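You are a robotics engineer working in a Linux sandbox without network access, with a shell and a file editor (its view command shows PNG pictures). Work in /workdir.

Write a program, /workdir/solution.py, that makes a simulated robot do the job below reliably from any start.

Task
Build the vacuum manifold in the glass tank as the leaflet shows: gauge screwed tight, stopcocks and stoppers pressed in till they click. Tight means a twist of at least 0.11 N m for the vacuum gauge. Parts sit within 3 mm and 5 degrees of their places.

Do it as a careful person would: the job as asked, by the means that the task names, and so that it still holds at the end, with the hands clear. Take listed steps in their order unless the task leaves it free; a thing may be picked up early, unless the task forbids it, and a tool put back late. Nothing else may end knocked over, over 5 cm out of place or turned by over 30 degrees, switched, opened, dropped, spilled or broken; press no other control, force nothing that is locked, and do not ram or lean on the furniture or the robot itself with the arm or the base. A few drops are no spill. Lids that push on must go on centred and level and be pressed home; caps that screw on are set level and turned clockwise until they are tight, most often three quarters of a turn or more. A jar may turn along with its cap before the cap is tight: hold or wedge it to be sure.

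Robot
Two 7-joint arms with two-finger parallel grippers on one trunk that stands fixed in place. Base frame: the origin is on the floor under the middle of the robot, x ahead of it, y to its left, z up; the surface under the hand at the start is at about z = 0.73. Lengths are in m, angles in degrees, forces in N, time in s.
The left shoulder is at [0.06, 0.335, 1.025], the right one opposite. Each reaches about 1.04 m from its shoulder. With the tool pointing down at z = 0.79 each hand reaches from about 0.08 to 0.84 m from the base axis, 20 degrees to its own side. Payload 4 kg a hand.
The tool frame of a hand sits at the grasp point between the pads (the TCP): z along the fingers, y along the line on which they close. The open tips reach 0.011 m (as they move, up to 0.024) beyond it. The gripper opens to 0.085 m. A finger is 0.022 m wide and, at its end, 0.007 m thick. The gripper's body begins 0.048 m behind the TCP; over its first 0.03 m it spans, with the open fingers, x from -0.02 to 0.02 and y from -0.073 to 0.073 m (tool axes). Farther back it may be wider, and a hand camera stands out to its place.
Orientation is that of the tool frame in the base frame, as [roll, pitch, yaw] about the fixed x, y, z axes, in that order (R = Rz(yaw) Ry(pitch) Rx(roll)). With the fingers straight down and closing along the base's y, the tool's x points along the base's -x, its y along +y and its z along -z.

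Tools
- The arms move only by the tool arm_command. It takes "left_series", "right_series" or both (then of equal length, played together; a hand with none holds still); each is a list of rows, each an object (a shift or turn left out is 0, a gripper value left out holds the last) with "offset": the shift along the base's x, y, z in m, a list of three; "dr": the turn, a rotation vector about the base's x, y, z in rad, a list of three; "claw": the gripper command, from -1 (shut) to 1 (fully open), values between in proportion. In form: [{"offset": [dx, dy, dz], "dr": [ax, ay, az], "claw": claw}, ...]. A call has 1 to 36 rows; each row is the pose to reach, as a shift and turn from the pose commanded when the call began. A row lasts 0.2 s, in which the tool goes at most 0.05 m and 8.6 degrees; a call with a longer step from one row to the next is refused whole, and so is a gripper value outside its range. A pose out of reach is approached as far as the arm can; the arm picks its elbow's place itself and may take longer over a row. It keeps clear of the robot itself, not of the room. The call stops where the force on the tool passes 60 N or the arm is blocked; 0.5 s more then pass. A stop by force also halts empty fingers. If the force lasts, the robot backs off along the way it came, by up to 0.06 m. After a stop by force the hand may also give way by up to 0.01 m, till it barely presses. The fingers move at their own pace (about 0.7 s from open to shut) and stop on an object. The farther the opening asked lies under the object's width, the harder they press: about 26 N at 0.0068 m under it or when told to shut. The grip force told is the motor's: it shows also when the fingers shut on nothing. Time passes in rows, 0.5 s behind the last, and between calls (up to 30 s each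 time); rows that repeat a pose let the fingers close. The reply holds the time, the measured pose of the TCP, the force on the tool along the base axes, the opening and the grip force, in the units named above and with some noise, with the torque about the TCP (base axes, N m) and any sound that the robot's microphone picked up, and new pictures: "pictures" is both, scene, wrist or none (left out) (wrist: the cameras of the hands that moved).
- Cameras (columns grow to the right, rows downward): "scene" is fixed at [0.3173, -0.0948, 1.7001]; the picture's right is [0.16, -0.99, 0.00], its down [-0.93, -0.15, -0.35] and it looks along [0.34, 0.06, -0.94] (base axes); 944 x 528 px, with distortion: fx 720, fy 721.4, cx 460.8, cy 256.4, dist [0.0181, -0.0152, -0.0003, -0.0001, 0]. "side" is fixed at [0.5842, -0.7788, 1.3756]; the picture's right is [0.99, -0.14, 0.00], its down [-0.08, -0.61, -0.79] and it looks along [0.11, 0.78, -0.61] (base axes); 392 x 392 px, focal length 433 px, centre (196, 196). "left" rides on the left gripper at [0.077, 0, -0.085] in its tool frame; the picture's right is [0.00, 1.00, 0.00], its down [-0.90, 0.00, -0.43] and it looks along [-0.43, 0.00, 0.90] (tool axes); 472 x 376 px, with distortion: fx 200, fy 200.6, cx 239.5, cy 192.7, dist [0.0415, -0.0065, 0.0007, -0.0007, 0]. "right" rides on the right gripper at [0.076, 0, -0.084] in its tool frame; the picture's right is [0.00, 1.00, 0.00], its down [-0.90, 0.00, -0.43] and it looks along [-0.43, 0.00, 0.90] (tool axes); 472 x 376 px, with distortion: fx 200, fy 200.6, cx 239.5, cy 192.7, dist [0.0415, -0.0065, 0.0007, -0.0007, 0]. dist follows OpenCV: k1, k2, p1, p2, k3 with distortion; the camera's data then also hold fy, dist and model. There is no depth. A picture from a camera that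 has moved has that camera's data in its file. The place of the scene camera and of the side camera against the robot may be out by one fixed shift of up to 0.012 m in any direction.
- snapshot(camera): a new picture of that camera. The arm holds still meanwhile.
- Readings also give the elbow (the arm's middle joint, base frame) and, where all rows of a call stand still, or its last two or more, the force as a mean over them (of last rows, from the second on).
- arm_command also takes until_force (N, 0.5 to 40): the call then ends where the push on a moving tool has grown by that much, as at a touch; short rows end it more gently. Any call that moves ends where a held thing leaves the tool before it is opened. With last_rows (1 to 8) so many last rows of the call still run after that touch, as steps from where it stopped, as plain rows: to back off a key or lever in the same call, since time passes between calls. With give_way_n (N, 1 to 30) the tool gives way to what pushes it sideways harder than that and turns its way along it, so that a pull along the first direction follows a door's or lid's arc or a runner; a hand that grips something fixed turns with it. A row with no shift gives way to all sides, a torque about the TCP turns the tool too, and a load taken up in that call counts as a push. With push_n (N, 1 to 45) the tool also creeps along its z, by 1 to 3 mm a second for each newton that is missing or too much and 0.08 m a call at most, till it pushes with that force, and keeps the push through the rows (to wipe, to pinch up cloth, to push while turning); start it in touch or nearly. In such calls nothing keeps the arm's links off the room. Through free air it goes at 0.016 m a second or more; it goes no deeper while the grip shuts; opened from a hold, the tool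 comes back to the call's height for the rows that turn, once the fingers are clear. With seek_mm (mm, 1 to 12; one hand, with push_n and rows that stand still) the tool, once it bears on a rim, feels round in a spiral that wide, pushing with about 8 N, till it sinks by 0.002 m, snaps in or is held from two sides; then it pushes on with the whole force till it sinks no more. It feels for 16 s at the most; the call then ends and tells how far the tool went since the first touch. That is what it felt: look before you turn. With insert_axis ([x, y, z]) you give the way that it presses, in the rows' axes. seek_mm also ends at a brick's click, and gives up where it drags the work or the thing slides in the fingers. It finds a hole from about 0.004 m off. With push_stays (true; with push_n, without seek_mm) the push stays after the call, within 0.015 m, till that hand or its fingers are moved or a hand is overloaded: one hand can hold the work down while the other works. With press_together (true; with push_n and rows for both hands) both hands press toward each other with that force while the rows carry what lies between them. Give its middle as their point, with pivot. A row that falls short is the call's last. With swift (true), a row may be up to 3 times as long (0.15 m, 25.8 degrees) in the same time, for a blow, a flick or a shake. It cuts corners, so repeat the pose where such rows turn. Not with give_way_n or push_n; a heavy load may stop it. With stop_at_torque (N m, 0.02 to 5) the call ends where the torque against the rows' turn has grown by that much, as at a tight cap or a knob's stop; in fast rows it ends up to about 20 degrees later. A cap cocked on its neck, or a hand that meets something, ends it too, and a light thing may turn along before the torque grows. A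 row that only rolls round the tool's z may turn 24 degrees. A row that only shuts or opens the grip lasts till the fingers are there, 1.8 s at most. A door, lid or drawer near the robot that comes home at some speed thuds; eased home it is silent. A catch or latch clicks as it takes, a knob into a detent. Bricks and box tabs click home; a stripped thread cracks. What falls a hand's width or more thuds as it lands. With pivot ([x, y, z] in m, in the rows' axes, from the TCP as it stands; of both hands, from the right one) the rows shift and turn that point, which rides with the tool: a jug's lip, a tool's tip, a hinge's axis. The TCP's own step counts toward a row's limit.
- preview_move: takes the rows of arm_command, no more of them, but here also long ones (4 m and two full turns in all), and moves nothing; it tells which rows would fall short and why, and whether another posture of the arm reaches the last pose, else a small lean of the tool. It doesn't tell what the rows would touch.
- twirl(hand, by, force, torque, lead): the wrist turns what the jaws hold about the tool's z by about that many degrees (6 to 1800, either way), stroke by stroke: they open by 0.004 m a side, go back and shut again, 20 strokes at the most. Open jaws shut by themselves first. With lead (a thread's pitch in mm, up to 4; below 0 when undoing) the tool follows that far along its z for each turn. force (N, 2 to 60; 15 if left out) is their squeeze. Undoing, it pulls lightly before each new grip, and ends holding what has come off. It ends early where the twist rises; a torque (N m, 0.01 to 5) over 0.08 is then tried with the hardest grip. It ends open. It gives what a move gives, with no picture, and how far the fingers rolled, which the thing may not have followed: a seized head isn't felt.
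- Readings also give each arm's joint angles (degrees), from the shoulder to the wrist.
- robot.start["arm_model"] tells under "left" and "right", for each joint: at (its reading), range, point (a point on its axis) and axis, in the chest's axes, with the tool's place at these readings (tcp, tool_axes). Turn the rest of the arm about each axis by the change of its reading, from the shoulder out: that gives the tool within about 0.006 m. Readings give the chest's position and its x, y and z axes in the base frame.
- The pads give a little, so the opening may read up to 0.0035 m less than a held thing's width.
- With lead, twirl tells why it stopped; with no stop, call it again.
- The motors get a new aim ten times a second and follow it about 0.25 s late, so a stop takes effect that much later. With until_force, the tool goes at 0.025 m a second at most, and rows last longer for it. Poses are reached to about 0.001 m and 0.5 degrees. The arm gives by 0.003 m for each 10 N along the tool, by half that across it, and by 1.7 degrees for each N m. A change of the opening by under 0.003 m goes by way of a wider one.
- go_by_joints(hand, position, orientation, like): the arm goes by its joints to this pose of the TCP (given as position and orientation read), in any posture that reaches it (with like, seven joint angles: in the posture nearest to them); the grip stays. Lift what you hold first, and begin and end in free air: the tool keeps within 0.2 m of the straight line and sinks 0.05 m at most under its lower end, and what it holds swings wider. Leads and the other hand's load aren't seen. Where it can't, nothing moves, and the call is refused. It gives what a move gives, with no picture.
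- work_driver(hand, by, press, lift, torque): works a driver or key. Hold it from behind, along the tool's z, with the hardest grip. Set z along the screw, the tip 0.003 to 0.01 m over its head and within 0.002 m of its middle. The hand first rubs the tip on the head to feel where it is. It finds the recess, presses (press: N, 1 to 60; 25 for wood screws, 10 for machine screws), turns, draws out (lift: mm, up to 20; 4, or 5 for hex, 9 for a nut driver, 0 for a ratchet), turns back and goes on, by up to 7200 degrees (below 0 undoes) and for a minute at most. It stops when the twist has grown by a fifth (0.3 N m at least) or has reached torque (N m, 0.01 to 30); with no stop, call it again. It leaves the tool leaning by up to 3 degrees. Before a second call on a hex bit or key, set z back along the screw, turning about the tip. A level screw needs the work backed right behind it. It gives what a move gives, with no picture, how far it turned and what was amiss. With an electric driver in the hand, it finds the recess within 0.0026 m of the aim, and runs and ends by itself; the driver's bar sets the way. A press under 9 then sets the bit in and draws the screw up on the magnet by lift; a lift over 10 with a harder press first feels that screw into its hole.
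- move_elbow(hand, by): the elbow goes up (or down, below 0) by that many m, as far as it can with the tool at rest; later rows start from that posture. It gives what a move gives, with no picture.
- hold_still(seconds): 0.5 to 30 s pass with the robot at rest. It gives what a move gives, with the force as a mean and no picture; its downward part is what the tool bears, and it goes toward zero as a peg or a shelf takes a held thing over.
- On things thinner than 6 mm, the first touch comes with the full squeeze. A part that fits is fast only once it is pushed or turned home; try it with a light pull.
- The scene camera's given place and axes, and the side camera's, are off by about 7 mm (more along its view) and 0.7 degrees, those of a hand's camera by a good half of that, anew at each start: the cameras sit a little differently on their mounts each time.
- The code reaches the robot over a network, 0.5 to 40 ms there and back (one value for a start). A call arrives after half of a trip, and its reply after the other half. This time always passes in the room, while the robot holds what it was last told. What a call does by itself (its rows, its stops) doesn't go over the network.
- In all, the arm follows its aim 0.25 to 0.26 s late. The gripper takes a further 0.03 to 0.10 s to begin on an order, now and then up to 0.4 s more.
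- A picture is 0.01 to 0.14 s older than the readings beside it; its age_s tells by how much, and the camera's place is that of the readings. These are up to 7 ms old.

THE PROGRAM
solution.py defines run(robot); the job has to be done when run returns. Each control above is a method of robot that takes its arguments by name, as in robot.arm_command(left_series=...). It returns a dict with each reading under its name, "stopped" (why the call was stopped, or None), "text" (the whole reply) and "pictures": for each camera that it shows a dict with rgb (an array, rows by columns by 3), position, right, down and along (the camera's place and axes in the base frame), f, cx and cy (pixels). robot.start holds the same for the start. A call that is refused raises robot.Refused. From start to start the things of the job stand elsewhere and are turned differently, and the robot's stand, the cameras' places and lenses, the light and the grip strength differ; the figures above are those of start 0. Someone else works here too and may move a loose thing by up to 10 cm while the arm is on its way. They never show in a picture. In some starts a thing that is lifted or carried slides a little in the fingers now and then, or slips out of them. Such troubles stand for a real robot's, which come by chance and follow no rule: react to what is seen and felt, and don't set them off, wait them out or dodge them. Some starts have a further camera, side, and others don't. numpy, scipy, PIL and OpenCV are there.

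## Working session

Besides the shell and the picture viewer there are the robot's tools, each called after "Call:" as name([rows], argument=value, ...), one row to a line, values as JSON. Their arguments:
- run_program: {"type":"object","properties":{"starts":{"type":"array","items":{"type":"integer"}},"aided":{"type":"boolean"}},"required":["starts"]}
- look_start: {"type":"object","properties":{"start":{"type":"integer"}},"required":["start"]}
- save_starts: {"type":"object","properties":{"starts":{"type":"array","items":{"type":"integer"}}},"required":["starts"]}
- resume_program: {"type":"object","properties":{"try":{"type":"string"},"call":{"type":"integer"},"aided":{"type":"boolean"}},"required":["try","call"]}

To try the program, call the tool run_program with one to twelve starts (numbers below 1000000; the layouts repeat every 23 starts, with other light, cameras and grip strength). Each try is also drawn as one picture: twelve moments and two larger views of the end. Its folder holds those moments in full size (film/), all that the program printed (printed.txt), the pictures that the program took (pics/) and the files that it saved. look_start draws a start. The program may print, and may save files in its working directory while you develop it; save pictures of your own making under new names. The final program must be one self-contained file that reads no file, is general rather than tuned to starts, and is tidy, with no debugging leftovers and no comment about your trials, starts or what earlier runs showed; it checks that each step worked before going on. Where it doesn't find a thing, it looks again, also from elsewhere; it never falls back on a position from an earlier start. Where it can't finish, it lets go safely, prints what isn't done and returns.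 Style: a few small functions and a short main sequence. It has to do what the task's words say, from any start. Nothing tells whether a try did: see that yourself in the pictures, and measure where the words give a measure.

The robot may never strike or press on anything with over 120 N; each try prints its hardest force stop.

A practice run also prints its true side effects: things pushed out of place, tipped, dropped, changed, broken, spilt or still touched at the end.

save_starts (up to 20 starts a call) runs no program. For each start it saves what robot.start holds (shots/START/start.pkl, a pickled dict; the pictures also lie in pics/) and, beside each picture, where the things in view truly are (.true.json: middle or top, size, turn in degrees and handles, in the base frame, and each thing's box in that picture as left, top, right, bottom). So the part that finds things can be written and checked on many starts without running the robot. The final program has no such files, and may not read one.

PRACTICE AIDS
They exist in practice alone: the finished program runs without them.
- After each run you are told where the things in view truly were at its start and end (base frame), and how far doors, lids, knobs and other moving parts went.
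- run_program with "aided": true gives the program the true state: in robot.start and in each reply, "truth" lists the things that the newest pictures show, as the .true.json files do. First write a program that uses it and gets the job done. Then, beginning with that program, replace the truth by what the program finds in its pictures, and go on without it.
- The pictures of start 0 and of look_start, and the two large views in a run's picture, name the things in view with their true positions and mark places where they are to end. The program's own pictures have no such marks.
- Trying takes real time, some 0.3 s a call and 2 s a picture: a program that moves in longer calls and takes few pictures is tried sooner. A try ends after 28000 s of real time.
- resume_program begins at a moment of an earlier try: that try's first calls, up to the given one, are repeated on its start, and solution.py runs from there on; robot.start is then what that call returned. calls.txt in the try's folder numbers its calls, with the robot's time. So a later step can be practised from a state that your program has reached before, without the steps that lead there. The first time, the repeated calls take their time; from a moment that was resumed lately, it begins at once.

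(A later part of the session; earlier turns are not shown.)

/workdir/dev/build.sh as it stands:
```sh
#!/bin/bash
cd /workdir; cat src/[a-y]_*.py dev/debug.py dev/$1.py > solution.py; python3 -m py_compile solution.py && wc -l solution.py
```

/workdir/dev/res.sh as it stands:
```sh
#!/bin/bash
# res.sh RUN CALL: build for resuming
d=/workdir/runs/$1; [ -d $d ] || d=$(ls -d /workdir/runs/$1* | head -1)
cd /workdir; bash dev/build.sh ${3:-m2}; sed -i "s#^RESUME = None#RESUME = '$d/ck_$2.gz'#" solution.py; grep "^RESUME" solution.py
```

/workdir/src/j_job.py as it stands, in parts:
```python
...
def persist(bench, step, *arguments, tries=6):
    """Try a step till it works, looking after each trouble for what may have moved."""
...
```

```bash
cd /workdir; cat src/h_plan.py; cat dev/debug.py dev/m2.py
```

```text
# ---------------------------------------------------------------- choosing a grasp

Grip = namedtuple('Grip', 'width low high alike')
GRIPS = {'rack': Grip(14, 46, 81, 180), 'gasket': Grip(60, 6, 11.6, 180), 'cover': Grip(60, 5, 18, 180),
         'tube': Grip(16, 40, 75, 15), 'gauge': Grip(37.7, 23, 40, 15), 'stopcock': Grip(14.5, 9, 33, 360),
         'stopper': Grip(17.8, 7, 19, 15), **dict.fromkeys(CARTRIDGES, Grip(19.4, 61.5, 70, 15))}
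LEANS = np.array([0, 8, 16, 25, 35, 45, 55, 70, 90, 110, 125, 135])
SPARE, NARROW = np.array([22, 11, 5]), np.array([0, 0.6, 1.6])
Move = namedtuple('Move', 'cost arm grasp width opening seat spin release')


class Seat:
    """A place for a part on a base: a thing, another seat or None for the table. The part sinks into it by
    depth, the last of which it may drop. A seat that is not final is only a rest on the way."""

    def __init__(self, kind, base, offset, depth=0, drop=0, final=True):
        self.kind, self.base, self.offset, self.depth, self.drop, self.final = kind, base, offset, depth, drop, final
        self.thing, self.done = None, False

    def vacate(self):
        self.thing.seat, self.thing = None, None

    @property
    def footing(self):
        return getattr(self.base, 'thing', self.base)

    @property
    def goal(self):
        return (self.footing.pose if self.footing else self.base.goal if self.base else frame()) @ self.offset


def sunk(thing, things):
    """How far a part has to rise to be clear of the hole that it may stand in."""
    return max(support(thing.middle + Z * 100, [t for t in things if t is not thing]) - thing.skin[:, 2].min(), 0)


@functools.cache
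def grasps(kind):
    """Poses of the tool in the part's frame, by turn about its axis and by style, and what speaks against each."""
    width, low, high, _ = GRIPS[kind]
    long = width > 50
    styles = lattice(np.unique([LEANS, -LEANS]), (2, 4, 7, 11), (-50, -25, 0, 25, 50) if long else (-9, -5, 0, 5, 9))
    lean, depth, aside = styles[np.abs(styles[:, 0]) < 30 if long else (styles[:, 2] == 0) | (np.abs(styles[:, 0]) > 30)].T
    height = np.where(np.abs(lean) > 90, min(low + 6, (low + high) / 2), max(high - 6, (low + high) / 2))
    tools = (frame(np.outer(aside * long, X) + np.outer(height, Z), turn(np.outer(lean, Y)) @ DOWN)
             @ frame(np.outer(aside * (not long), X) + np.outer(depth - fingertip(width), Z)))
    line = local(tools, np.outer(spread(low, high, 0.5), Z)) + (X * long * aside[:, None])[:, None] @ tools[:, :3, :3]
    touch = np.sum((np.abs(line[..., 0]) < 11) & (line[..., 2] < fingertip(width)), 1) / 2
    costs = 2.5 * ramp(touch, min(high - low, 12), 4) + NEVER * (touch < 4) + (11 - depth) / 8 + np.abs(aside) / 12
    costs += 6 * long * ramp(depth + high - height, 9, 5)
    tools = frame(axes=turn(np.outer(range(0, 360, 180 if long else 15), Z)))[:, None] @ tools
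    if kind == 'stopcock':
        costs = costs + 3 * ramp(tools[..., 1, 0], -0.75, 0.7) + 1.5 * (np.arange(24) % 3 > 0)[:, None]
    shape = SHAPES[kind]
    body, lever = local(tools, shape.skin[shape.skin[:, 2] > low - 12][::3]), local(tools, shape.skin[shape.colours == 'red'])
    clash = [distance_to(solid, skin).min(-1, initial=NEVER) < room for skin, spare, room in ((body, 3, 0.7), (lever, 0, 2))
             for solid in hand_shape(round(width + spare)).solids[:7]]
    return tools, costs + NEVER * np.any(clash, 0)


class Planner:
    """Weighs the ways to take a part to a seat, also by way of places where it is set down and gripped anew."""

    def __init__(self, bench, thing, later=()):
        self.bench, self.thing, self.kind, self.width = bench, thing, thing.kind, GRIPS[thing.kind].width
        self.others = bench.others(thing)
        self.now, self.then = Relief(self.others, bench.wall), Relief([*self.others, *later], bench.wall)
        self.beside = Relief(self.others[:1], bench.beside)
        self.tools, self.own = grasps(self.kind)
        self.pickups = self.own + self.table(thing.pose, self.now, sunk(thing, self.others))

    def crowding(self, tools, relief, width):
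        """For each of SPARE, what speaks against these poses of the hand, opened by so much more than the width."""
        costs = []
        for some in batches(np.float32(tools)):
            skins = [apply(some, np.float32(hand_shape(min(round(width + spare), 85)).skin)) for spare in (0, *SPARE)]
            shut, *opened = map(relief.crowding, skins)
            costs.append(np.maximum(shut, opened).T + NARROW + 3 * (self.beside.depth(skins[0], 0) > 0)[:, None])
        return np.concatenate(costs)

    def opening(self, tool, relief, width):
        return min(width + SPARE[np.argmin(self.crowding(tool[None], relief, width))], 85)

    def effort(self, tools, lift=0):
        """By arm, how hard it is to reach these poses and to rise from them."""
        strain = np.array([np.maximum(arm.strain(tools), arm.strain(shifted(tools, Z * (lift + 25))))
                           for arm in self.bench.arms])
        lean = 180 - tilt(tools)
        return lean / 12 + strain + NEVER * ((strain >= 1) | (lean > 58))

    def table(self, pose, relief, lift=0):
        """By arm, turn and style: what speaks against that grasp on the part in this pose."""
        tools = pose @ self.tools
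        effort, costs = self.effort(tools, lift), np.full(tools.shape[:2], float(NEVER))
        open_ = self.own.min(0) + effort.min(0) < NEVER
        costs[open_] = self.crowding(tools[open_], relief, self.width).min(1) if open_.any() else NEVER
        return costs + effort

    def arrivals(self, seat, relief, alike):
        """The tables for a seat, with the part turned about its axis by each multiple of an angle."""
        table = self.table(shifted(seat.goal, Z * seat.drop), relief, seat.depth - seat.drop)
        return [(np.roll(table, -angle * table.shape[1] // 360, 1), seat, angle) for angle in range(0, 360, alike)]

    def free_spots(self, count):
        """The places on the table, near the robot, that are farthest from everything."""
        spots = apply(self.others[0].table, lattice(spread(-290, 290, 8), spread(-335, -40, 8), [0]))
        points = np.vstack([thing.skin[::3] for thing in self.bench.things] + self.bench.blocked)
        room = KDTree(points[:, :2]).query(spots[:, :2])[0]
        for _ in range(count):
            best = np.argmax(np.minimum(room, 80) - norm(spots - [520, 0, TABLE]) / 20)
            if room[best] > self.thing.shape.radius + 6:
                yield spots[best]
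            room = np.minimum(room, norm(spots - spots[best]) / 2)

    def upright_rests(self):
        for stand in self.others:
            for pose in homes(stand, self.kind, 1.5):
                seat = Seat(self.kind, stand, pose, stand.shape.height - pose[2, 3], final=False)
                if not any(t.shape.small and norm((t.middle - seat.goal[:3, 3])[:2]) < 32 for t in self.others):
                    yield seat, 1
        for spot in self.free_spots(3):
            yield Seat(self.kind, None, frame(spot), final=False), 0 if self.kind == 'stopper' else 6

    def lying_rests(self):
        """A part that comes from upside down may have to be let go a little over the table."""
        heights = (0, 10) if tilt(self.thing.pose) > 135 else (0,)
        for spot, angle, height in itertools.product(self.free_spots(2), range(0, 360, 45), heights):
            pose = set_down(self.kind, turn(Z * angle) @ turn(X * 90) @ turn(Z * 180))
            pose = shifted(pose, spot - apply(pose, self.thing.shape.middle) * [1, 1, 0] + Z * height)
            yield Seat(self.kind, None, pose, final=False), height

    def moves(self, seat, detours, direct=True):
        """The first moves of the ways to the seat with up to so many rests, the best first."""
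        if self.pickups.min() >= NEVER:
            return
        options = self.arrivals(seat, self.then, GRIPS[self.kind].alike)
        final = len(options)
        for rests in (self.upright_rests, self.lying_rests)[:detours]:
            onward = self.own + np.min([table for table, *_ in options], 0)
            for rest, extra in rests():
                for table, _, angle in self.arrivals(rest, self.then, 15):
                    if tilt(rest.goal) < 1 or GRIPS[self.kind].alike == 15 or not 110 < angle < 250:
                        options.append((table + np.min(table + onward) + 3 + extra, rest, angle))
        options = options[0 if direct else final:]
        onward = np.array([table for table, *_ in options] or [self.own[None] + NEVER])
        totals = self.pickups + onward.min(0)
        while totals.min() < NEVER:
            best = arm, *grasp = np.unravel_index(np.argmin(totals), totals.shape)
            _, seat, angle = options[np.argmin(onward[(slice(None), *best)])]
            tool, spin = self.tools[tuple(grasp)], frame(axes=turn(Z * angle))
            opening = self.opening(self.thing.pose @ tool, self.now, self.width)
            release = self.opening(shifted(seat.goal, Z * seat.drop) @ spin @ tool, self.then, self.width)
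            yield Move(totals[best], self.bench.arms[arm], tool, self.width, opening, seat, spin, release)
            totals[arm][norm(self.tools[..., :3, 2] - tool[:3, 2]) + norm(self.tools[..., :3, 1] - tool[:3, 1]) < 0.3] = NEVER

    def pinches(self):
        """Moves that take the part as it lies, by any grasp that holds it, to a free place; the best first."""
        if self.pickups.min() < 5:
            return
        thing, leans = self.thing, np.r_[[(0, 0)], lattice((12, 19, 26, 36, 47, 56), range(0, 360, 20))]
        spin, lean = lattice(range(0, 360, 15), range(len(leans))).T
        axes = attitude(spin, heading(leans[lean, 1]) * leans[lean, :1])
        tools = frame(thing.middle, axes[np.abs(axes[:, 2, 1]) < 0.35])
        tools = tools[self.effort(tools).min(0) < NEVER][:, None] @ frame(lattice((-12, -6, 0, 6, 12), [0], spread(-26, -11, 1.5)))
        tools, widths, costs = map(np.concatenate, zip(*[pinched(thing, some) for some in batches(tools.reshape(-1, 4, 4))]))
        costs, openings = costs + self.effort(tools, sunk(thing, self.others)), widths + 0
        itself = Relief([thing], 0)
        for width in np.unique(widths):
            spares = np.minimum(width + SPARE, 85)
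            for some in batches(np.flatnonzero(widths == width)):
                crowding = self.crowding(tools[some], self.now, width) + NEVER * np.transpose(
                    [itself.depth(apply(tools[some], hand_shape(opening).skin), 0) > 0 for opening in spares])
                costs[:, some], openings[some] = costs[:, some] + crowding.min(1), spares[crowding.argmin(1)]
        lying = shifted(thing.pose, -thing.middle * [1, 1, 0] - Z * thing.skin[:, 2].min())
        rests = np.array([frame(spot, turn(Z * angle)) @ lying for spot in self.free_spots(2) for angle in range(0, 360, 30)])
        for arm, i in sorted(np.argwhere(costs < NEVER), key=lambda at: costs[tuple(at)]) if len(rests) else ():
            grasp = inv(thing.pose) @ tools[i]
            there = self.effort(rests @ grasp)[arm] + self.crowding(rests @ grasp, self.now, widths[i])[:, 0]
            if there.min() < NEVER:
                rest = Seat(self.kind, None, rests[np.argmin(there)], final=False)
                yield Move(costs[arm, i], self.bench.arms[arm], grasp, widths[i], openings[i], rest, frame(), min(widths[i] + 22, 85))


def pinched(thing, tools):
    """Of these poses of the hand, centred on the part, those whose pads would reach past its widest place on
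    both sides; with the width there, and what speaks against each."""
    skin, tip = local(np.float32(tools), np.float32(thing.skin[::2])), fingertip(GRIPS[thing.kind].width)
    depth, contacts, margins = tip - 2 - skin[..., 2], [], []
    for side in (-1, 1):
        out = np.where((np.abs(skin[..., 0]) < 11) & (depth > -8), side * skin[..., 1], -NEVER)
        touching = out > out.max(1, keepdims=True) - 0.4
        margins.append(np.max(np.where(touching, depth, -NEVER), 1))
        touching &= depth >= np.minimum(margins[-1], -2)[:, None]
        contacts.append(np.sum(skin * touching[..., None], 1) / touching.sum(1, keepdims=True))
    span, middle = contacts[1] - contacts[0], (contacts[0] + contacts[1]) / 2
    width, slant = np.int_(np.rint(np.clip(span[:, 1], 0, 85))), norm(unit(span)[:, ::2])
    margin = np.min([*margins, 9 - np.abs(middle[:, 0])], 0)
    good = (margin > -0.5) & (slant < 0.6) & (width > GRIPS[thing.kind].width - 2) & (width < 78)
    tools = tools @ frame(middle * Y + np.outer(tip - fingertip(width), Z))
    return tools[good], width[good], (12 * slant + 10 * ramp(margin, 4, -0.5) + 8 * np.abs(tools[:, 2, 1]))[good]

# ---- development only
import pickle, time, builtins, traceback, io
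np.set_printoptions(precision=1, suppress=True, linewidth=200)
_log = open('log.txt', 'w'); _shots = []; _calls = [0]; _t0 = time.time(); _now = [0]; _truth = []; _arms = []
def log(*a): builtins.print(f'[{_calls[0]} {_now[0]:.0f}]', *a, file=_log, flush=True)
_NAME = {'manifold tank': 'tank', 'collecting rack': 'rack', 'tank gasket': 'gasket', 'manifold cover': 'cover', 'collecting tube': 'tube', 'vacuum gauge': 'gauge', 'stopcock': 'stopcock', 'cartridge stopper': 'stopper'}
def tdiff(thing):
    """truth minus estimate"""
    same = [t for t in _truth if _NAME.get(t['name'], t['name'].split()[0]) == thing.kind]
    mid = apply(thing.pose, thing.shape.middle - Y * 2.7 * (thing.kind == 'stopcock'))
    if not same: return ''
    t = min(same, key=lambda t: norm(np.array(t['centre']) * 1000 - mid)); d = np.array(t['centre']) * 1000 - mid
    per = {'stopcock': 360, 'tank': 360}.get(thing.kind, 0 if thing.shape.small else 180)
    if norm(d) > 30: return 'T?'
    return f"T{d} tilt {t['tilt']}" + (f" dyaw {(t['yaw'] - bearing(thing.pose[:3, 0]) + per / 2) % per - per / 2:.1f}" if per else '')
class Spy:
    def __init__(s, robot): s.r = robot; s.start = robot.start; s.Refused = robot.Refused; s.last = dict(robot.start)
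    def __getattr__(s, name):
        if name.startswith('__'): raise AttributeError(name)
        def call(**kw):
            try: r = getattr(s.r, name)(**kw)
            except s.Refused as e: log('REFUSED', name, e); raise
            s.last.update(r); _calls[0] += 1; _now[0] = r.get('time_s', _now[0])
            ex = [l for l in r['text'].split('\n') if l and not any(l.startswith(k) for k in ('left_', 'right_', 'time_s', 'chest', 'left joints', 'right joints'))]
            if name == 'snapshot':
                h = kw['camera']; p = dict(r['pictures'][h]); p['rgb'] = cv2.imencode('.png', p['rgb'])[1]; _truth[:] = r.get('truth') or []
                _shots.append(dict(p, held=[(a.load.kind, a.hold) for a in _arms if a.hand == h and a.load][-1:], cam=h, call=_calls[0], state={k: v for k, v in s.last.items() if k not in ('pictures', 'text', 'arm_model')})); log('  snap', len(_shots) - 1, h)
            elif name == 'preview_move':
                if 'every row is in reach' not in r['text']: log('  preview', ' '.join(ex)[:300])
            else:
                h = kw.get('hand') or ('left' if 'left_series' in kw else 'right' if 'right_series' in kw else s.__dict__.get('h', 'left')); rows = kw.get(h + '_series', []); s.h = h
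                log('  ', h[0], name[:3], len(rows), *[f'{k}={v}' for k, v in kw.items() if 'series' not in k and k not in ('insert_axis', 'position', 'orientation', 'like', 'hand')], 'p', np.array(r[h + '_position']) * 1000, 'w', round(r[h + '_grip_width'] * 1000, 1),
                    'F', r[h + '_ft_force'], 'Mz', r[h + '_wrist_torque'][2], *(['q', np.int_(r[h + '_joint angles']), 'el', round(r[h + '_elbow'][2], 2)] if len(rows) > 8 else []), *[e[:60] if e.startswith('stopped in') and 'changed by' in e else e[:250] for e in ex])
            return r
        return call
_pic = Arm.picture
def _picture(a): _arms[:] = [a]; return _pic(a)
Arm.picture = _picture
def save(extra=None): pickle.dump((_shots, extra), open('shots.pkl', 'wb'))
class _P(pickle.Pickler):
    def persistent_id(s, o):
        if isinstance(o, type) and globals().get(o.__name__) is o and o.__module__ == Thing.__module__: return ('class', o.__name__)
        if isinstance(o, Spy): return ('robot', 0)
        if o is LEAFLET: return ('class', 'LEAFLET')
        if isinstance(o, Shape): return ('shape', next(k for k in SHAPES if SHAPES[k] is o))
def dump(obj, name):
    import gzip
    with gzip.open(name, 'wb', 1) as f: _P(f).dump(obj)
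def undump(name, robot):
    import gzip
    class U(pickle.Unpickler):
        def persistent_load(s, p): return globals()[p[1]] if p[0] == 'class' else robot if p[0] == 'robot' else SHAPES[p[1]]
    return U(gzip.open(name)).load()
def checkpoint(bench, seats):
    b = copy.copy(bench); b.wall = b.beside = None; b.arms = [copy.copy(a) for a in bench.arms]
    for a in b.arms:
        a.camera = copy.copy(a.camera); a.camera.rgb = a.camera.smooth = a.camera.classes = None
    dump((b, seats, _calls[0]), f'ck_{_calls[0]}.gz'); log('CHECKPOINT', _calls[0])
def restore(name, robot):
    b, seats, _calls[0] = undump(name, robot); L = b.things[0]; L.__dict__.setdefault('table', frame(L.pose[:3, 3], turn(Z * bearing(L.pose[:3, 0])))); b.wall, b.beside = surroundings(b.things[0]); return b, seats
RESUME = None
_fill, _run = fill, run
def fill(bench, seat, seats):
    if not seat.thing: checkpoint(bench, seats)
    _fill(bench, seat, seats)
def patch(b, seats):
    for a in b.arms: a.__dict__.setdefault('clicks', 0)
    for t in b.things: t.__dict__.setdefault('exact', True)
    for s in seats: s.__dict__.setdefault('done', bool(s.thing))
def run(robot):
    spy = Spy(robot)
    try:
        if RESUME:
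            b, seats = restore(RESUME, spy); patch(b, seats)
            if 'before' in globals(): before(b, seats)
            persist(b, assemble, seats, tries=2)
            for a in b.arms: b.park(a)
        else: _run(spy)
    except Exception: log(traceback.format_exc()); print('EXC', traceback.format_exc()[-200:])
    log('END'); print('real', round(time.time() - _t0)); save()
```

```bash
cd /workdir; bash dev/res.sh 041_start55 173; cat > dev/m_gask.py <<'EOF'
def before(b, seats):
    for seat in seats[:7]:
        if not (seat.thing and seat.done):
            persist(b, fill, seat, seats)
    raise SystemError('stop')
EOF
cat dev/m2.py | head -50 > /tmp/m2head; cat dev/m2.py dev/m_gask.py > dev/m_tmp.py; bash dev/res.sh 041_start55 173 m_tmp
```

```text
2157 solution.py
RESUME = '/workdir/runs/041_start55/ck_173.gz'
2162 solution.py
RESUME = '/workdir/runs/041_start55/ck_173.gz'
```

Call:
resume_program(try="runs/041_start55", call=173, aided=true)

```text
start 55: the program ran to its end; ended at 345 s after 47 calls; force stops 0; side effects: none; picture: runs/043_start55/film.png
truly, at the start (base frame, m): manifold tank middle [0.662, 0.028, 0.778], turned 70.0 degrees; collecting rack middle [0.486, 0.251, 0.77], turned -81.0 degrees; tank gasket middle [0.532, 0.043, 0.735], turned -90.0 degrees; manifold cover middle [0.52, -0.195, 0.739], turned -90.0 degrees; collecting tube middle [0.652, 0.306, 0.771], turned -90.0 degrees; orange cartridge middle [0.866, 0.324, 0.765], turned 76.0 degrees; collecting tube middle [0.652, 0.27, 0.771], turned -90.0 degrees; green cartridge middle [0.759, 0.199, 0.765], turned 73.0 degrees; collecting tube middle [0.652, 0.234, 0.771], turned -90.0 degrees; purple cartridge middle [0.577, 0.314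, 0.765], turned -161.0 degrees; collecting tube middle [0.652, 0.198, 0.771], turned -90.0 degrees; yellow cartridge middle [0.758, 0.285, 0.765], turned -47.0 degrees; vacuum gauge middle [0.448, -0.059, 0.75], turned 85.0 degrees; stopcock middle [0.592, -0.126, 0.746], turned 52.0 degrees; cartridge stopper middle [0.533, 0.07, 0.739], turned 159.0 degrees; stopcock middle [0.46, -0.159, 0.746], turned -49.0 degrees
truly, at the end (base frame, m): manifold tank middle [0.662, 0.028, 0.778], turned 70.0 degrees; collecting rack middle [0.662, 0.027, 0.782], turned -111.0 degrees; tank gasket middle [0.663, 0.028, 0.825], turned -110.0 degrees; manifold cover middle [0.664, 0.028, 0.835], turned -110.0 degrees; collecting tube middle [0.675, 0.064, 0.783], turned -35.0 degrees; orange cartridge middle [0.866, 0.324, 0.765], turned 76.0 degrees; collecting tube middle [0.647, -0.01, 0.784], turned -21.0 degrees; green cartridge middle [0.759, 0.199, 0.765], turned 73.0 degrees; collecting tube middle [0.687, 0.096, 0.783], turned -110.0 degrees; purple cartridge middle [0.577, 0.314, 0.765], turned -161.0 degrees; yellow cartridge middle [0.758, 0.285, 0.765], turned -47.0 degrees; vacuum gauge middle [0.448, -0.059, 0.75], turned 85.0 degrees; stopcock middle [0.592, -0.126, 0.746], turned 52.0 degrees; cartridge stopper middle [0.533, 0.07, 0.739], turned 159.0 degrees; stopcock middle [0.46, -0.159, 0.746], turned -49.0 degrees; cartridge stopper middle [0.722, -0.288, 0.739], turned -51.0 degrees
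EXC e 2152, in run
    if 'before' in globals(): before(b, seats)
                              ~~~~~~^^^^^^^^^^
  File "solution.py", line 2162, in before
    raise SystemError('stop')
SystemError: stop

real 55
```

```bash
cd /workdir/runs/043_start55; cut -c1-220 log.txt | head -120
```

```text
[173 0] CHECKPOINT 173
[174 0] MOVE gasket [532.1  42.6 735.5] 0 left 7.9 lean 0 open 82 82 to seat
[175 273]    l arm 8 p [532.7  42.9 860.7] w 82.7 F [-0.2, -1.0, -0.5] Mz -0.02
[176 273]   snap 0 left
[176 273]    seen * gasket 0.75 was 0.87 [ 0.5 -0.2  0. ] -0.1 T[-0.6  0.6 -0.5] tilt 0 dyaw 0.1
[177 278]    l arm 6 until_force=7 p [533.5  42.2 769.8] w 82.7 F [0.6, 0.0, -0.5] Mz 0.0
[178 278]   snap 1 left
[178 278]    seen * gasket 0.79 was 0.87 [-0.2 -0.2  0. ] 0.1 T[-0.4  0.7 -0.5] tilt 0 dyaw 0.0
[179 279]    l arm 3 p [531.4  41.6 755.1] w 82.7 F [0.5, -0.3, 0.3] Mz -0.01
[180 280]    l arm 2 p [533.2  42.4 756.6] w 82.7 F [-0.3, -0.2, -0.3] Mz 0.01
[181 281]    l arm 2 until_force=4 p [532.2  42.2 756.3] w 82.7 F [-0.2, 0.1, 0.1] Mz 0.0
[182 283]    l arm 1 p [532.2  43.1 756.2] w 60.1 F [-0.7, -1.1, -0.8] Mz -0.04
[183 284]    l arm 3 p [531.7  43.1 775. ] w 60.1 F [0.4, -0.4, -0.2] Mz -0.01
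[184 286]    l arm 6 p [632.6  81.2 882.4] w 60.1 F [0.4, -0.1, -1.0] Mz -0.01
[185 286]   snap 2 left
[185 286]    hold gasket 0.76 change [-1.  -0.1  0.1] [ 0.  -0.2 -0.1] was T[ 0.7  0.7 -0.7] tilt 0 dyaw -0.2 is T[ 0.3 -0.2 -0.6] tilt 0 dyaw -0.3
[185 286]    seen * tank 0.94 was 0.9 [ 0.7 -0.1  0. ] -0.0 T[-0.7  0.8  0. ] tilt 0 dyaw 0.6
[186 290]    l arm 7 until_force=7 p [662.7  26.5 859.9] w 60.1 F [0.7, -0.4, -0.9] Mz -0.01
[187 291]    l arm 3 until_force=7 p [662.3  26.4 857.3] w 60.1 F [0.2, 0.1, -0.3] Mz 0.0
[188 293]    l arm 13 until_force=2.5 p [662.8  27.8 852.2] w 60.1 F [-0.2, 0.7, -0.9] Mz -0.01 q [ 20  62 -18  41  15  78  65] el 1.22 stopped in row 9 (left hand): the force on the tool changed 
[189 294]    l arm 1 p [662.8  27.9 852.1] w 70.1 F [0.8, 0.4, -0.3] Mz 0.03
[190 295]    l arm 2 p [662.5  26.9 852.4] w 70.1 F [-0.7, 0.1, -0.1] Mz -0.02
[191 296]    l arm 2 p [662.7  27.9 851.1] w 70.1 F [0.0, -0.7, 0.1] Mz 0.03
[192 298]    l arm 1 p [663.   28.1 851.4] w 60.2 F [-0.2, 0.7, 0.0] Mz 0.01
[193 298]    l arm 2 p [663.1  27.9 855.9] w 60.2 F [0.6, -0.4, -0.3] Mz -0.02
[193 298]    aim gasket [662.7  27.2 820. ] 0
[194 300]    l arm 3 until_force=7 p [660.4  26.3 860.9] w 60.2 F [-0.7, 0.2, -0.1] Mz 0.02
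[195 305]    l arm 25 until_force=15 p [662.1  28.3 846.9] w 60.2 F [-0.8, -2.7, 0.0] Mz 0.01 q [ 20  62 -20  42  17  77  76] el 1.22
[195 305]    edge [ 0.5  0.8 -4.5] [-0.1  0.  -0.1]
[196 307]    l arm 5 until_force=4 p [662.8  27.8 845.3] w 60.2 F [-0.1, -1.2, 1.0] Mz -0.02 stopped in row 5 (left hand): the force on the tool changed 
[197 308]    l arm 6 push_n=5 give_way_n=1 p [662.8  27.8 845.3] w 60.2 F [0.3, -0.7, 3.8] Mz -0.06
[197 308]    left -0.1 off [0.1 0.3] 0
[198 310]    l arm 1 p [662.7  27.9 845.2] w 81.9 F [-0.7, -0.3, -0.5] Mz -0.01
[199 311]    l arm 5 p [662.1  27.5 888.5] w 81.9 F [-0.7, -0.2, 0.6] Mz 0.0
[200 311]   snap 3 left
[200 311]    placed gasket 0.76 True [0.3 0.5 0. ] [0.  0.  0.2] T[ 0.1  0.3 -0.5] tilt 0 dyaw 0.4
[200 311] CHECKPOINT 200
[201 311] MOVE cover [ 519.9 -194.9  739. ] 0 left 3.5 lean 0 open 82 82 to seat
[202 314]    l arm 8 p [ 518.9 -194.7  840.5] w 81.9 F [-0.3, 0.7, -0.7] Mz -0.02
[203 314]   snap 4 left
[203 314]    seen * cover 1.0 was 0.8 [ 0.4 -0.1  0. ] 0.1 T[-0.3 -0.   0. ] tilt 0 dyaw -0.0
[204 318]    l arm 5 until_force=7 p [ 521.  -194.1  773.9] w 81.9 F [0.7, -0.3, -0.2] Mz -0.03
[205 318]   snap 5 left
[205 318]    seen * cover 1.0 was 0.8 [-0.2  0.3  0. ] -0.1 T[-0.1 -0.4  0. ] tilt 0 dyaw 0.1
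[206 319]    l arm 2 p [ 520.2 -195.3  763.3] w 81.9 F [0.0, 1.0, 0.3] Mz -0.03
[207 320]    l arm 2 p [ 520.3 -195.3  763.8] w 81.9 F [0.4, 0.2, 0.4] Mz 0.01
[208 321]    l arm 3 until_force=4 p [ 520.1 -194.5  756.2] w 81.9 F [0.0, -0.1, -0.4] Mz -0.02
[209 323]    l arm 1 p [ 520.2 -194.5  756.4] w 59.8 F [0.3, -0.2, -0.8] Mz 0.01
[210 324]    l arm 3 p [ 520.5 -194.5  776.7] w 59.8 F [0.4, -0.4, -2.0] Mz 0.01
[211 326]    l arm 11 p [576.8  78.  888.5] w 59.8 F [0.8, 0.2, -1.9] Mz 0.03 q [ 15  45 -21  70  16  66  73] el 1.32
[212 326]   snap 6 left
[212 326]    hold cover 0.93 change [ 0.3 -0.1  0.2] [ 0.  -0.2 -0.3] was T[ 0.2  0.  -0.1] tilt 0 dyaw 0.4 is T[0.2 0.4 0.1] tilt 0 dyaw 0.1
[212 326]    seen * gasket 0.91 was 0.87 [0.7 0.8 0. ] 0.3 T[-0.3 -0.  -0.5] tilt 0 dyaw 0.4
[213 332]    l arm 10 until_force=7 p [662.1  27.8 862.6] w 59.8 F [-0.8, 0.1, -1.9] Mz 0.0 q [ 20  61 -19  40  17  79  77] el 1.23
[213 332]    aim cover [663.3  28.  826. ] 0
[214 333]    l arm 2 until_force=7 p [662.1  28.9 866.6] w 59.8 F [0.3, 1.2, -1.7] Mz 0.05
[215 339]    l arm 25 until_force=15 p [662.5  29.  852.7] w 59.8 F [-1.3, -1.3, -0.3] Mz 0.02 q [ 19  62 -24  41  21  78  75] el 1.22
[215 339]    edge [ 0.2  0.9 -4.9] [ 0.1 -0.3 -0.1]
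[216 340]    l arm 3 until_force=4 p [663.9  28.5 852.4] w 59.8 F [-0.5, 0.3, 0.2] Mz 0.03 stopped in row 3 (left hand): the force on the tool changed 
[217 342]    l arm 6 push_n=8 give_way_n=1 p [664.   28.5 852.4] w 59.8 F [-1.0, 1.7, 5.8] Mz -0.02
[217 342]    left -0.2 off [ 0.6 -0. ] 0
[218 344]    l arm 1 p [663.9  28.5 852.4] w 82.8 F [-0.1, -0.5, -0.6] Mz -0.01
[219 345]    l arm 5 p [662.2  28.9 892. ] w 82.8 F [-0.3, -0.3, -0.1] Mz 0.01
[220 345]   snap 7 left
[220 345]    placed cover 0.98 True [0.5 0.1 0. ] [ 0.   0.  -0.1] T[ 0.2 -0.2  0. ] tilt 0 dyaw 0.4
[220 345] Traceback (most recent call last):
  File "solution.py", line 2152, in run
    if 'before' in globals(): before(b, seats)
                              ~~~~~~^^^^^^^^^^
  File "solution.py", line 2162, in before
    raise SystemError('stop')
SystemError: stop

[220 345] END
```

```bash
cd /workdir; cat > dev/m_gask.py <<'EOF'
def before(b, seats):
    seats[5].drop = 6
    for seat in seats[:7]:
        if not (seat.thing and seat.done):
            persist(b, fill, seat, seats)
    raise SystemError('stop')
EOF
cat dev/m2.py dev/m_gask.py > dev/m_tmp.py; bash dev/res.sh 041_start55 173 m_tmp
```

```text
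2163 solution.py
RESUME = '/workdir/runs/041_start55/ck_173.gz'
```

Call:
resume_program(try="runs/041_start55", call=173, aided=true)

```text
start 55: the program ran to its end; ended at 352 s after 53 calls; force stops 0; side effects: none; picture: runs/044_start55/film.png
truly, at the start (base frame, m): manifold tank middle [0.662, 0.028, 0.778], turned 70.0 degrees; collecting rack middle [0.486, 0.251, 0.77], turned -81.0 degrees; tank gasket middle [0.532, 0.043, 0.735], turned -90.0 degrees; manifold cover middle [0.52, -0.195, 0.739], turned -90.0 degrees; collecting tube middle [0.652, 0.306, 0.771], turned -90.0 degrees; orange cartridge middle [0.866, 0.324, 0.765], turned 76.0 degrees; collecting tube middle [0.652, 0.27, 0.771], turned -90.0 degrees; green cartridge middle [0.759, 0.199, 0.765], turned 73.0 degrees; collecting tube middle [0.652, 0.234, 0.771], turned -90.0 degrees; purple cartridge middle [0.577, 0.314, 0.765], turned -161.0 degrees; collecting tube middle [0.652, 0.198, 0.771], turned -90.0 degrees; yellow cartridge middle [0.758, 0.285, 0.765], turned -47.0 degrees; vacuum gauge middle [0.448, -0.059, 0.75], turned 85.0 degrees; stopcock middle [0.592, -0.126, 0.746], turned 52.0 degrees; cartridge stopper middle [0.533, 0.07, 0.739], turned 159.0 degrees; stopcock middle [0.46, -0.159, 0.746], turned -49.0 degrees
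truly, at the end (base frame, m): manifold tank middle [0.662, 0.028, 0.778], turned 70.0 degrees; collecting rack middle [0.662, 0.027, 0.782], turned -111.0 degrees; tank gasket middle [0.662, 0.028, 0.825], turned -110.0 degrees; manifold cover middle [0.662, 0.029, 0.835], turned -110.0 degrees; collecting tube middle [0.675, 0.064, 0.783], turned -35.0 degrees; orange cartridge middle [0.866, 0.324, 0.765], turned 76.0 degrees; collecting tube middle [0.647, -0.01, 0.784], turned -21.0 degrees; green cartridge middle [0.759, 0.199, 0.765], turned 73.0 degrees; collecting tube middle [0.687, 0.096, 0.783], turned -110.0 degrees; purple cartridge middle [0.577, 0.314, 0.765], turned -161.0 degrees; yellow cartridge middle [0.758, 0.285, 0.765], turned -47.0 degrees; vacuum gauge middle [0.448, -0.059, 0.75], turned 85.0 degrees; stopcock middle [0.592, -0.126, 0.746], turned 52.0 degrees; cartridge stopper middle [0.533, 0.07, 0.739], turned 159.0 degrees; stopcock middle [0.46, -0.159, 0.746], turned -49.0 degrees; cartridge stopper middle [0.722, -0.288, 0.739], turned -51.0 degrees
EXC e 2152, in run
    if 'before' in globals(): before(b, seats)
                              ~~~~~~^^^^^^^^^^
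  File "solution.py", line 2163, in before
    raise SystemError('stop')
SystemError: stop

real 91
```

```bash
cd /workdir/runs/044_start55; cut -c1-200 log.txt | head -42
```

```text
[173 0] CHECKPOINT 173
[174 0] MOVE gasket [532.1  42.6 735.5] 0 left 1.1 lean 0 open 82 82 to seat
[175 273]    l arm 8 p [532.1  43.2 860.4] w 82.7 F [-0.5, -0.9, -0.6] Mz -0.02
[176 273]   snap 0 left
[176 273]    seen * gasket 0.74 was 0.87 [ 0.  -0.1  0. ] 0.0 T[-0.2  0.5 -0.5] tilt 0 dyaw 0.0
[177 278]    l arm 6 until_force=7 p [533.1  42.1 770.2] w 82.7 F [0.6, 0.0, -0.5] Mz 0.0
[178 278]   snap 1 left
[178 278]    seen * gasket 0.75 was 0.87 [ 0.2 -0.3  0. ] -0.0 T[-0.4  0.7 -0.5] tilt 0 dyaw 0.0
[179 279]    l arm 3 p [532.7  41.8 755.2] w 82.7 F [0.5, -0.3, 0.3] Mz -0.01
[180 280]    l arm 2 p [532.8  42.1 756.6] w 82.7 F [-0.1, -0.5, 0.1] Mz 0.0
[181 282]    l arm 3 until_force=4 p [531.6  43.  750.9] w 82.7 F [-0.3, 0.1, 0.0] Mz -0.01
[182 282]    l arm 2 p [532.4  41.7 750.9] w 82.7 F [0.1, 1.2, -1.1] Mz -0.02
[183 283]    l arm 2 p [532.5  43.  750.9] w 82.7 F [-0.2, 0.6, -0.4] Mz 0.02
[184 284]    l arm 2 p [532.4  42.  751.1] w 82.7 F [-0.2, -0.3, -0.2] Mz -0.03
[185 286]    l arm 1 p [532.3  42.1 751.3] w 59.9 F [-0.3, 0.3, 0.9] Mz -0.02
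[186 287]    l arm 3 p [532.   40.8 770.7] w 59.9 F [-1.1, 0.4, 0.2] Mz 0.0
[187 289]    l arm 6 p [634.6  82.7 876.3] w 59.9 F [-0.5, 1.2, 0.5] Mz -0.04
[188 289]   snap 2 left
[188 289]    hold gasket 0.78 change [-0.2 -0.1  0. ] [ 0.   0.  -0.2] was T[0.4 0.2 0.5] tilt 1 dyaw 0.2 is T[0.1 0.  0.5] tilt 1 dyaw 0.0
[188 289]    seen * tank 0.95 was 0.9 [ 0.4 -0.1  0. ] 0.1 T[-0.4  0.8  0. ] tilt 0 dyaw 0.5
[189 293]    l arm 7 until_force=7 p [660.1  25.1 853.5] w 59.9 F [0.2, 1.1, 0.0] Mz 0.03
[190 294]    l arm 3 until_force=7 p [662.   26.2 853.3] w 59.9 F [-0.5, 0.1, -0.2] Mz 0.0
[191 297]    l arm 13 until_force=2.5 p [662.6  26.9 847.4] w 59.9 F [-0.5, 0.5, 0.1] Mz -0.01 q [ 21  62 -17  41  16  77  65] el 1.22 stopped in row 10 (left hand): the force on the tool changed
[192 298]    l arm 1 p [662.  26. 847.] w 70.7 F [0.6, 0.3, 0.1] Mz -0.02
[193 299]    l arm 3 p [662.   26.3 852.1] w 70.7 F [-0.4, 1.3, 0.1] Mz -0.01
[194 300]    l arm 1 p [662.   26.4 852.4] w 59.7 F [0.3, 0.2, 0.3] Mz 0.02
[195 301]    l arm 2 p [662.6  26.  856.5] w 59.7 F [0.1, 0.6, -0.3] Mz 0.03
[195 301]    aim gasket [662.4  27.2 820. ] 0
[196 302]    l arm 3 until_force=7 p [659.3  26.4 861.4] w 59.7 F [-0.3, -0.2, -0.2] Mz -0.03
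[197 308]    l arm 25 until_force=15 p [661.5  27.  848.2] w 59.7 F [1.6, -2.0, 1.3] Mz -0.01 q [ 20  62 -20  42  17  77  76] el 1.22
[197 308]    edge [ 0.4  0.1 -4.2] [-0.2 -0.   0. ]
[198 309]    l arm 5 until_force=4 p [661.5  27.2 846.2] w 59.7 F [-0.2, 0.0, 1.6] Mz 0.01 stopped in row 5 (left hand): the force on the tool changed 
[199 311]    l arm 6 push_n=5 give_way_n=1 p [661.5  27.2 846.1] w 59.7 F [1.0, -0.2, 3.0] Mz 0.01
[199 311]    left -0.3 off [-0.   0.8] 0
[200 312]    l arm 1 p [661.4  27.2 846. ] w 82.0 F [-0.6, -0.3, 0.7] Mz -0.02
[201 314]    l arm 6 p [661.4  27.9 893.8] w 82.0 F [-0.1, -0.5, 0.8] Mz 0.0
[202 314]   snap 3 left
[202 314]    placed gasket 0.72 True [-0.1  1.   0. ] [ 0.  0. -0.] T[-0.3 -0.1 -0.5] tilt 0 dyaw 0.5
[202 314] CHECKPOINT 202
[203 314] MOVE cover [ 519.9 -194.9  739. ] 0 left 3.4 lean 0 open 82 82 to seat
[204 317]    l arm 8 p [ 519.1 -194.7  839.5] w 82.0 F [1.0, 0.0, -0.3] Mz 0.01
[205 317]   snap 4 left
```

Call:
resume_program(try="runs/041_start55", call=326, aided=true)

```text
start 55: the program ran to its end; ended at 861 s after 328 calls; force stops 0; side effects: none; picture: runs/045_start55/film.png
truly, at the start (base frame, m): manifold tank middle [0.662, 0.028, 0.778], turned 70.0 degrees; collecting rack middle [0.486, 0.251, 0.77], turned -81.0 degrees; tank gasket middle [0.532, 0.043, 0.735], turned -90.0 degrees; manifold cover middle [0.52, -0.195, 0.739], turned -90.0 degrees; collecting tube middle [0.652, 0.306, 0.771], turned -90.0 degrees; orange cartridge middle [0.866, 0.324, 0.765], turned 76.0 degrees; collecting tube middle [0.652, 0.27, 0.771], turned -90.0 degrees; green cartridge middle [0.759, 0.199, 0.765], turned 73.0 degrees; collecting tube middle [0.652, 0.234, 0.771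], turned -90.0 degrees; purple cartridge middle [0.577, 0.314, 0.765], turned -161.0 degrees; collecting tube middle [0.652, 0.198, 0.771], turned -90.0 degrees; yellow cartridge middle [0.758, 0.285, 0.765], turned -47.0 degrees; vacuum gauge middle [0.448, -0.059, 0.75], turned 85.0 degrees; stopcock middle [0.592, -0.126, 0.746], turned 52.0 degrees; cartridge stopper middle [0.533, 0.07, 0.739], turned 159.0 degrees; stopcock middle [0.46, -0.159, 0.746], turned -49.0 degrees
truly, at the end (base frame, m): manifold tank middle [0.662, 0.028, 0.778], turned 70.0 degrees; collecting rack middle [0.662, 0.027, 0.782], turned -111.0 degrees; tank gasket middle [0.663, 0.027, 0.825], turned -110.0 degrees; manifold cover middle [0.52, -0.195, 0.739], turned -90.0 degrees; collecting tube middle [0.675, 0.064, 0.783], turned -35.0 degrees; orange cartridge middle [0.866, 0.324, 0.765], turned 76.0 degrees; collecting tube middle [0.647, -0.01, 0.784], turned -21.0 degrees; green cartridge middle [0.708, 0.199, 0.769], turned 28.0 degrees; collecting tube middle [0.687, 0.096, 0.783], turned -110.0 degrees; purple cartridge middle [0.577, 0.314, 0.765], turned -161.0 degrees; collecting tube middle [0.636, -0.04, 0.783], turned -83.0 degrees; yellow cartridge middle [0.758, 0.285, 0.765], turned -47.0 degrees; vacuum gauge middle [0.448, -0.059, 0.75], turned 85.0 degrees; stopcock middle [0.592, -0.126, 0.746], turned 52.0 degrees; cartridge stopper middle [0.453, 0.042, 0.739], turned 159.0 degrees; stopcock middle [0.641, -0.146, 0.753], turned 29.0 degrees
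EXC , other, seats)
  File "solution.py", line 1954, in set_aside
    raise Trouble(f'there is no way to move the {thing.kind} aside', thing)
<run_path>.Trouble: there is no way to move the stopper aside

real 502
```

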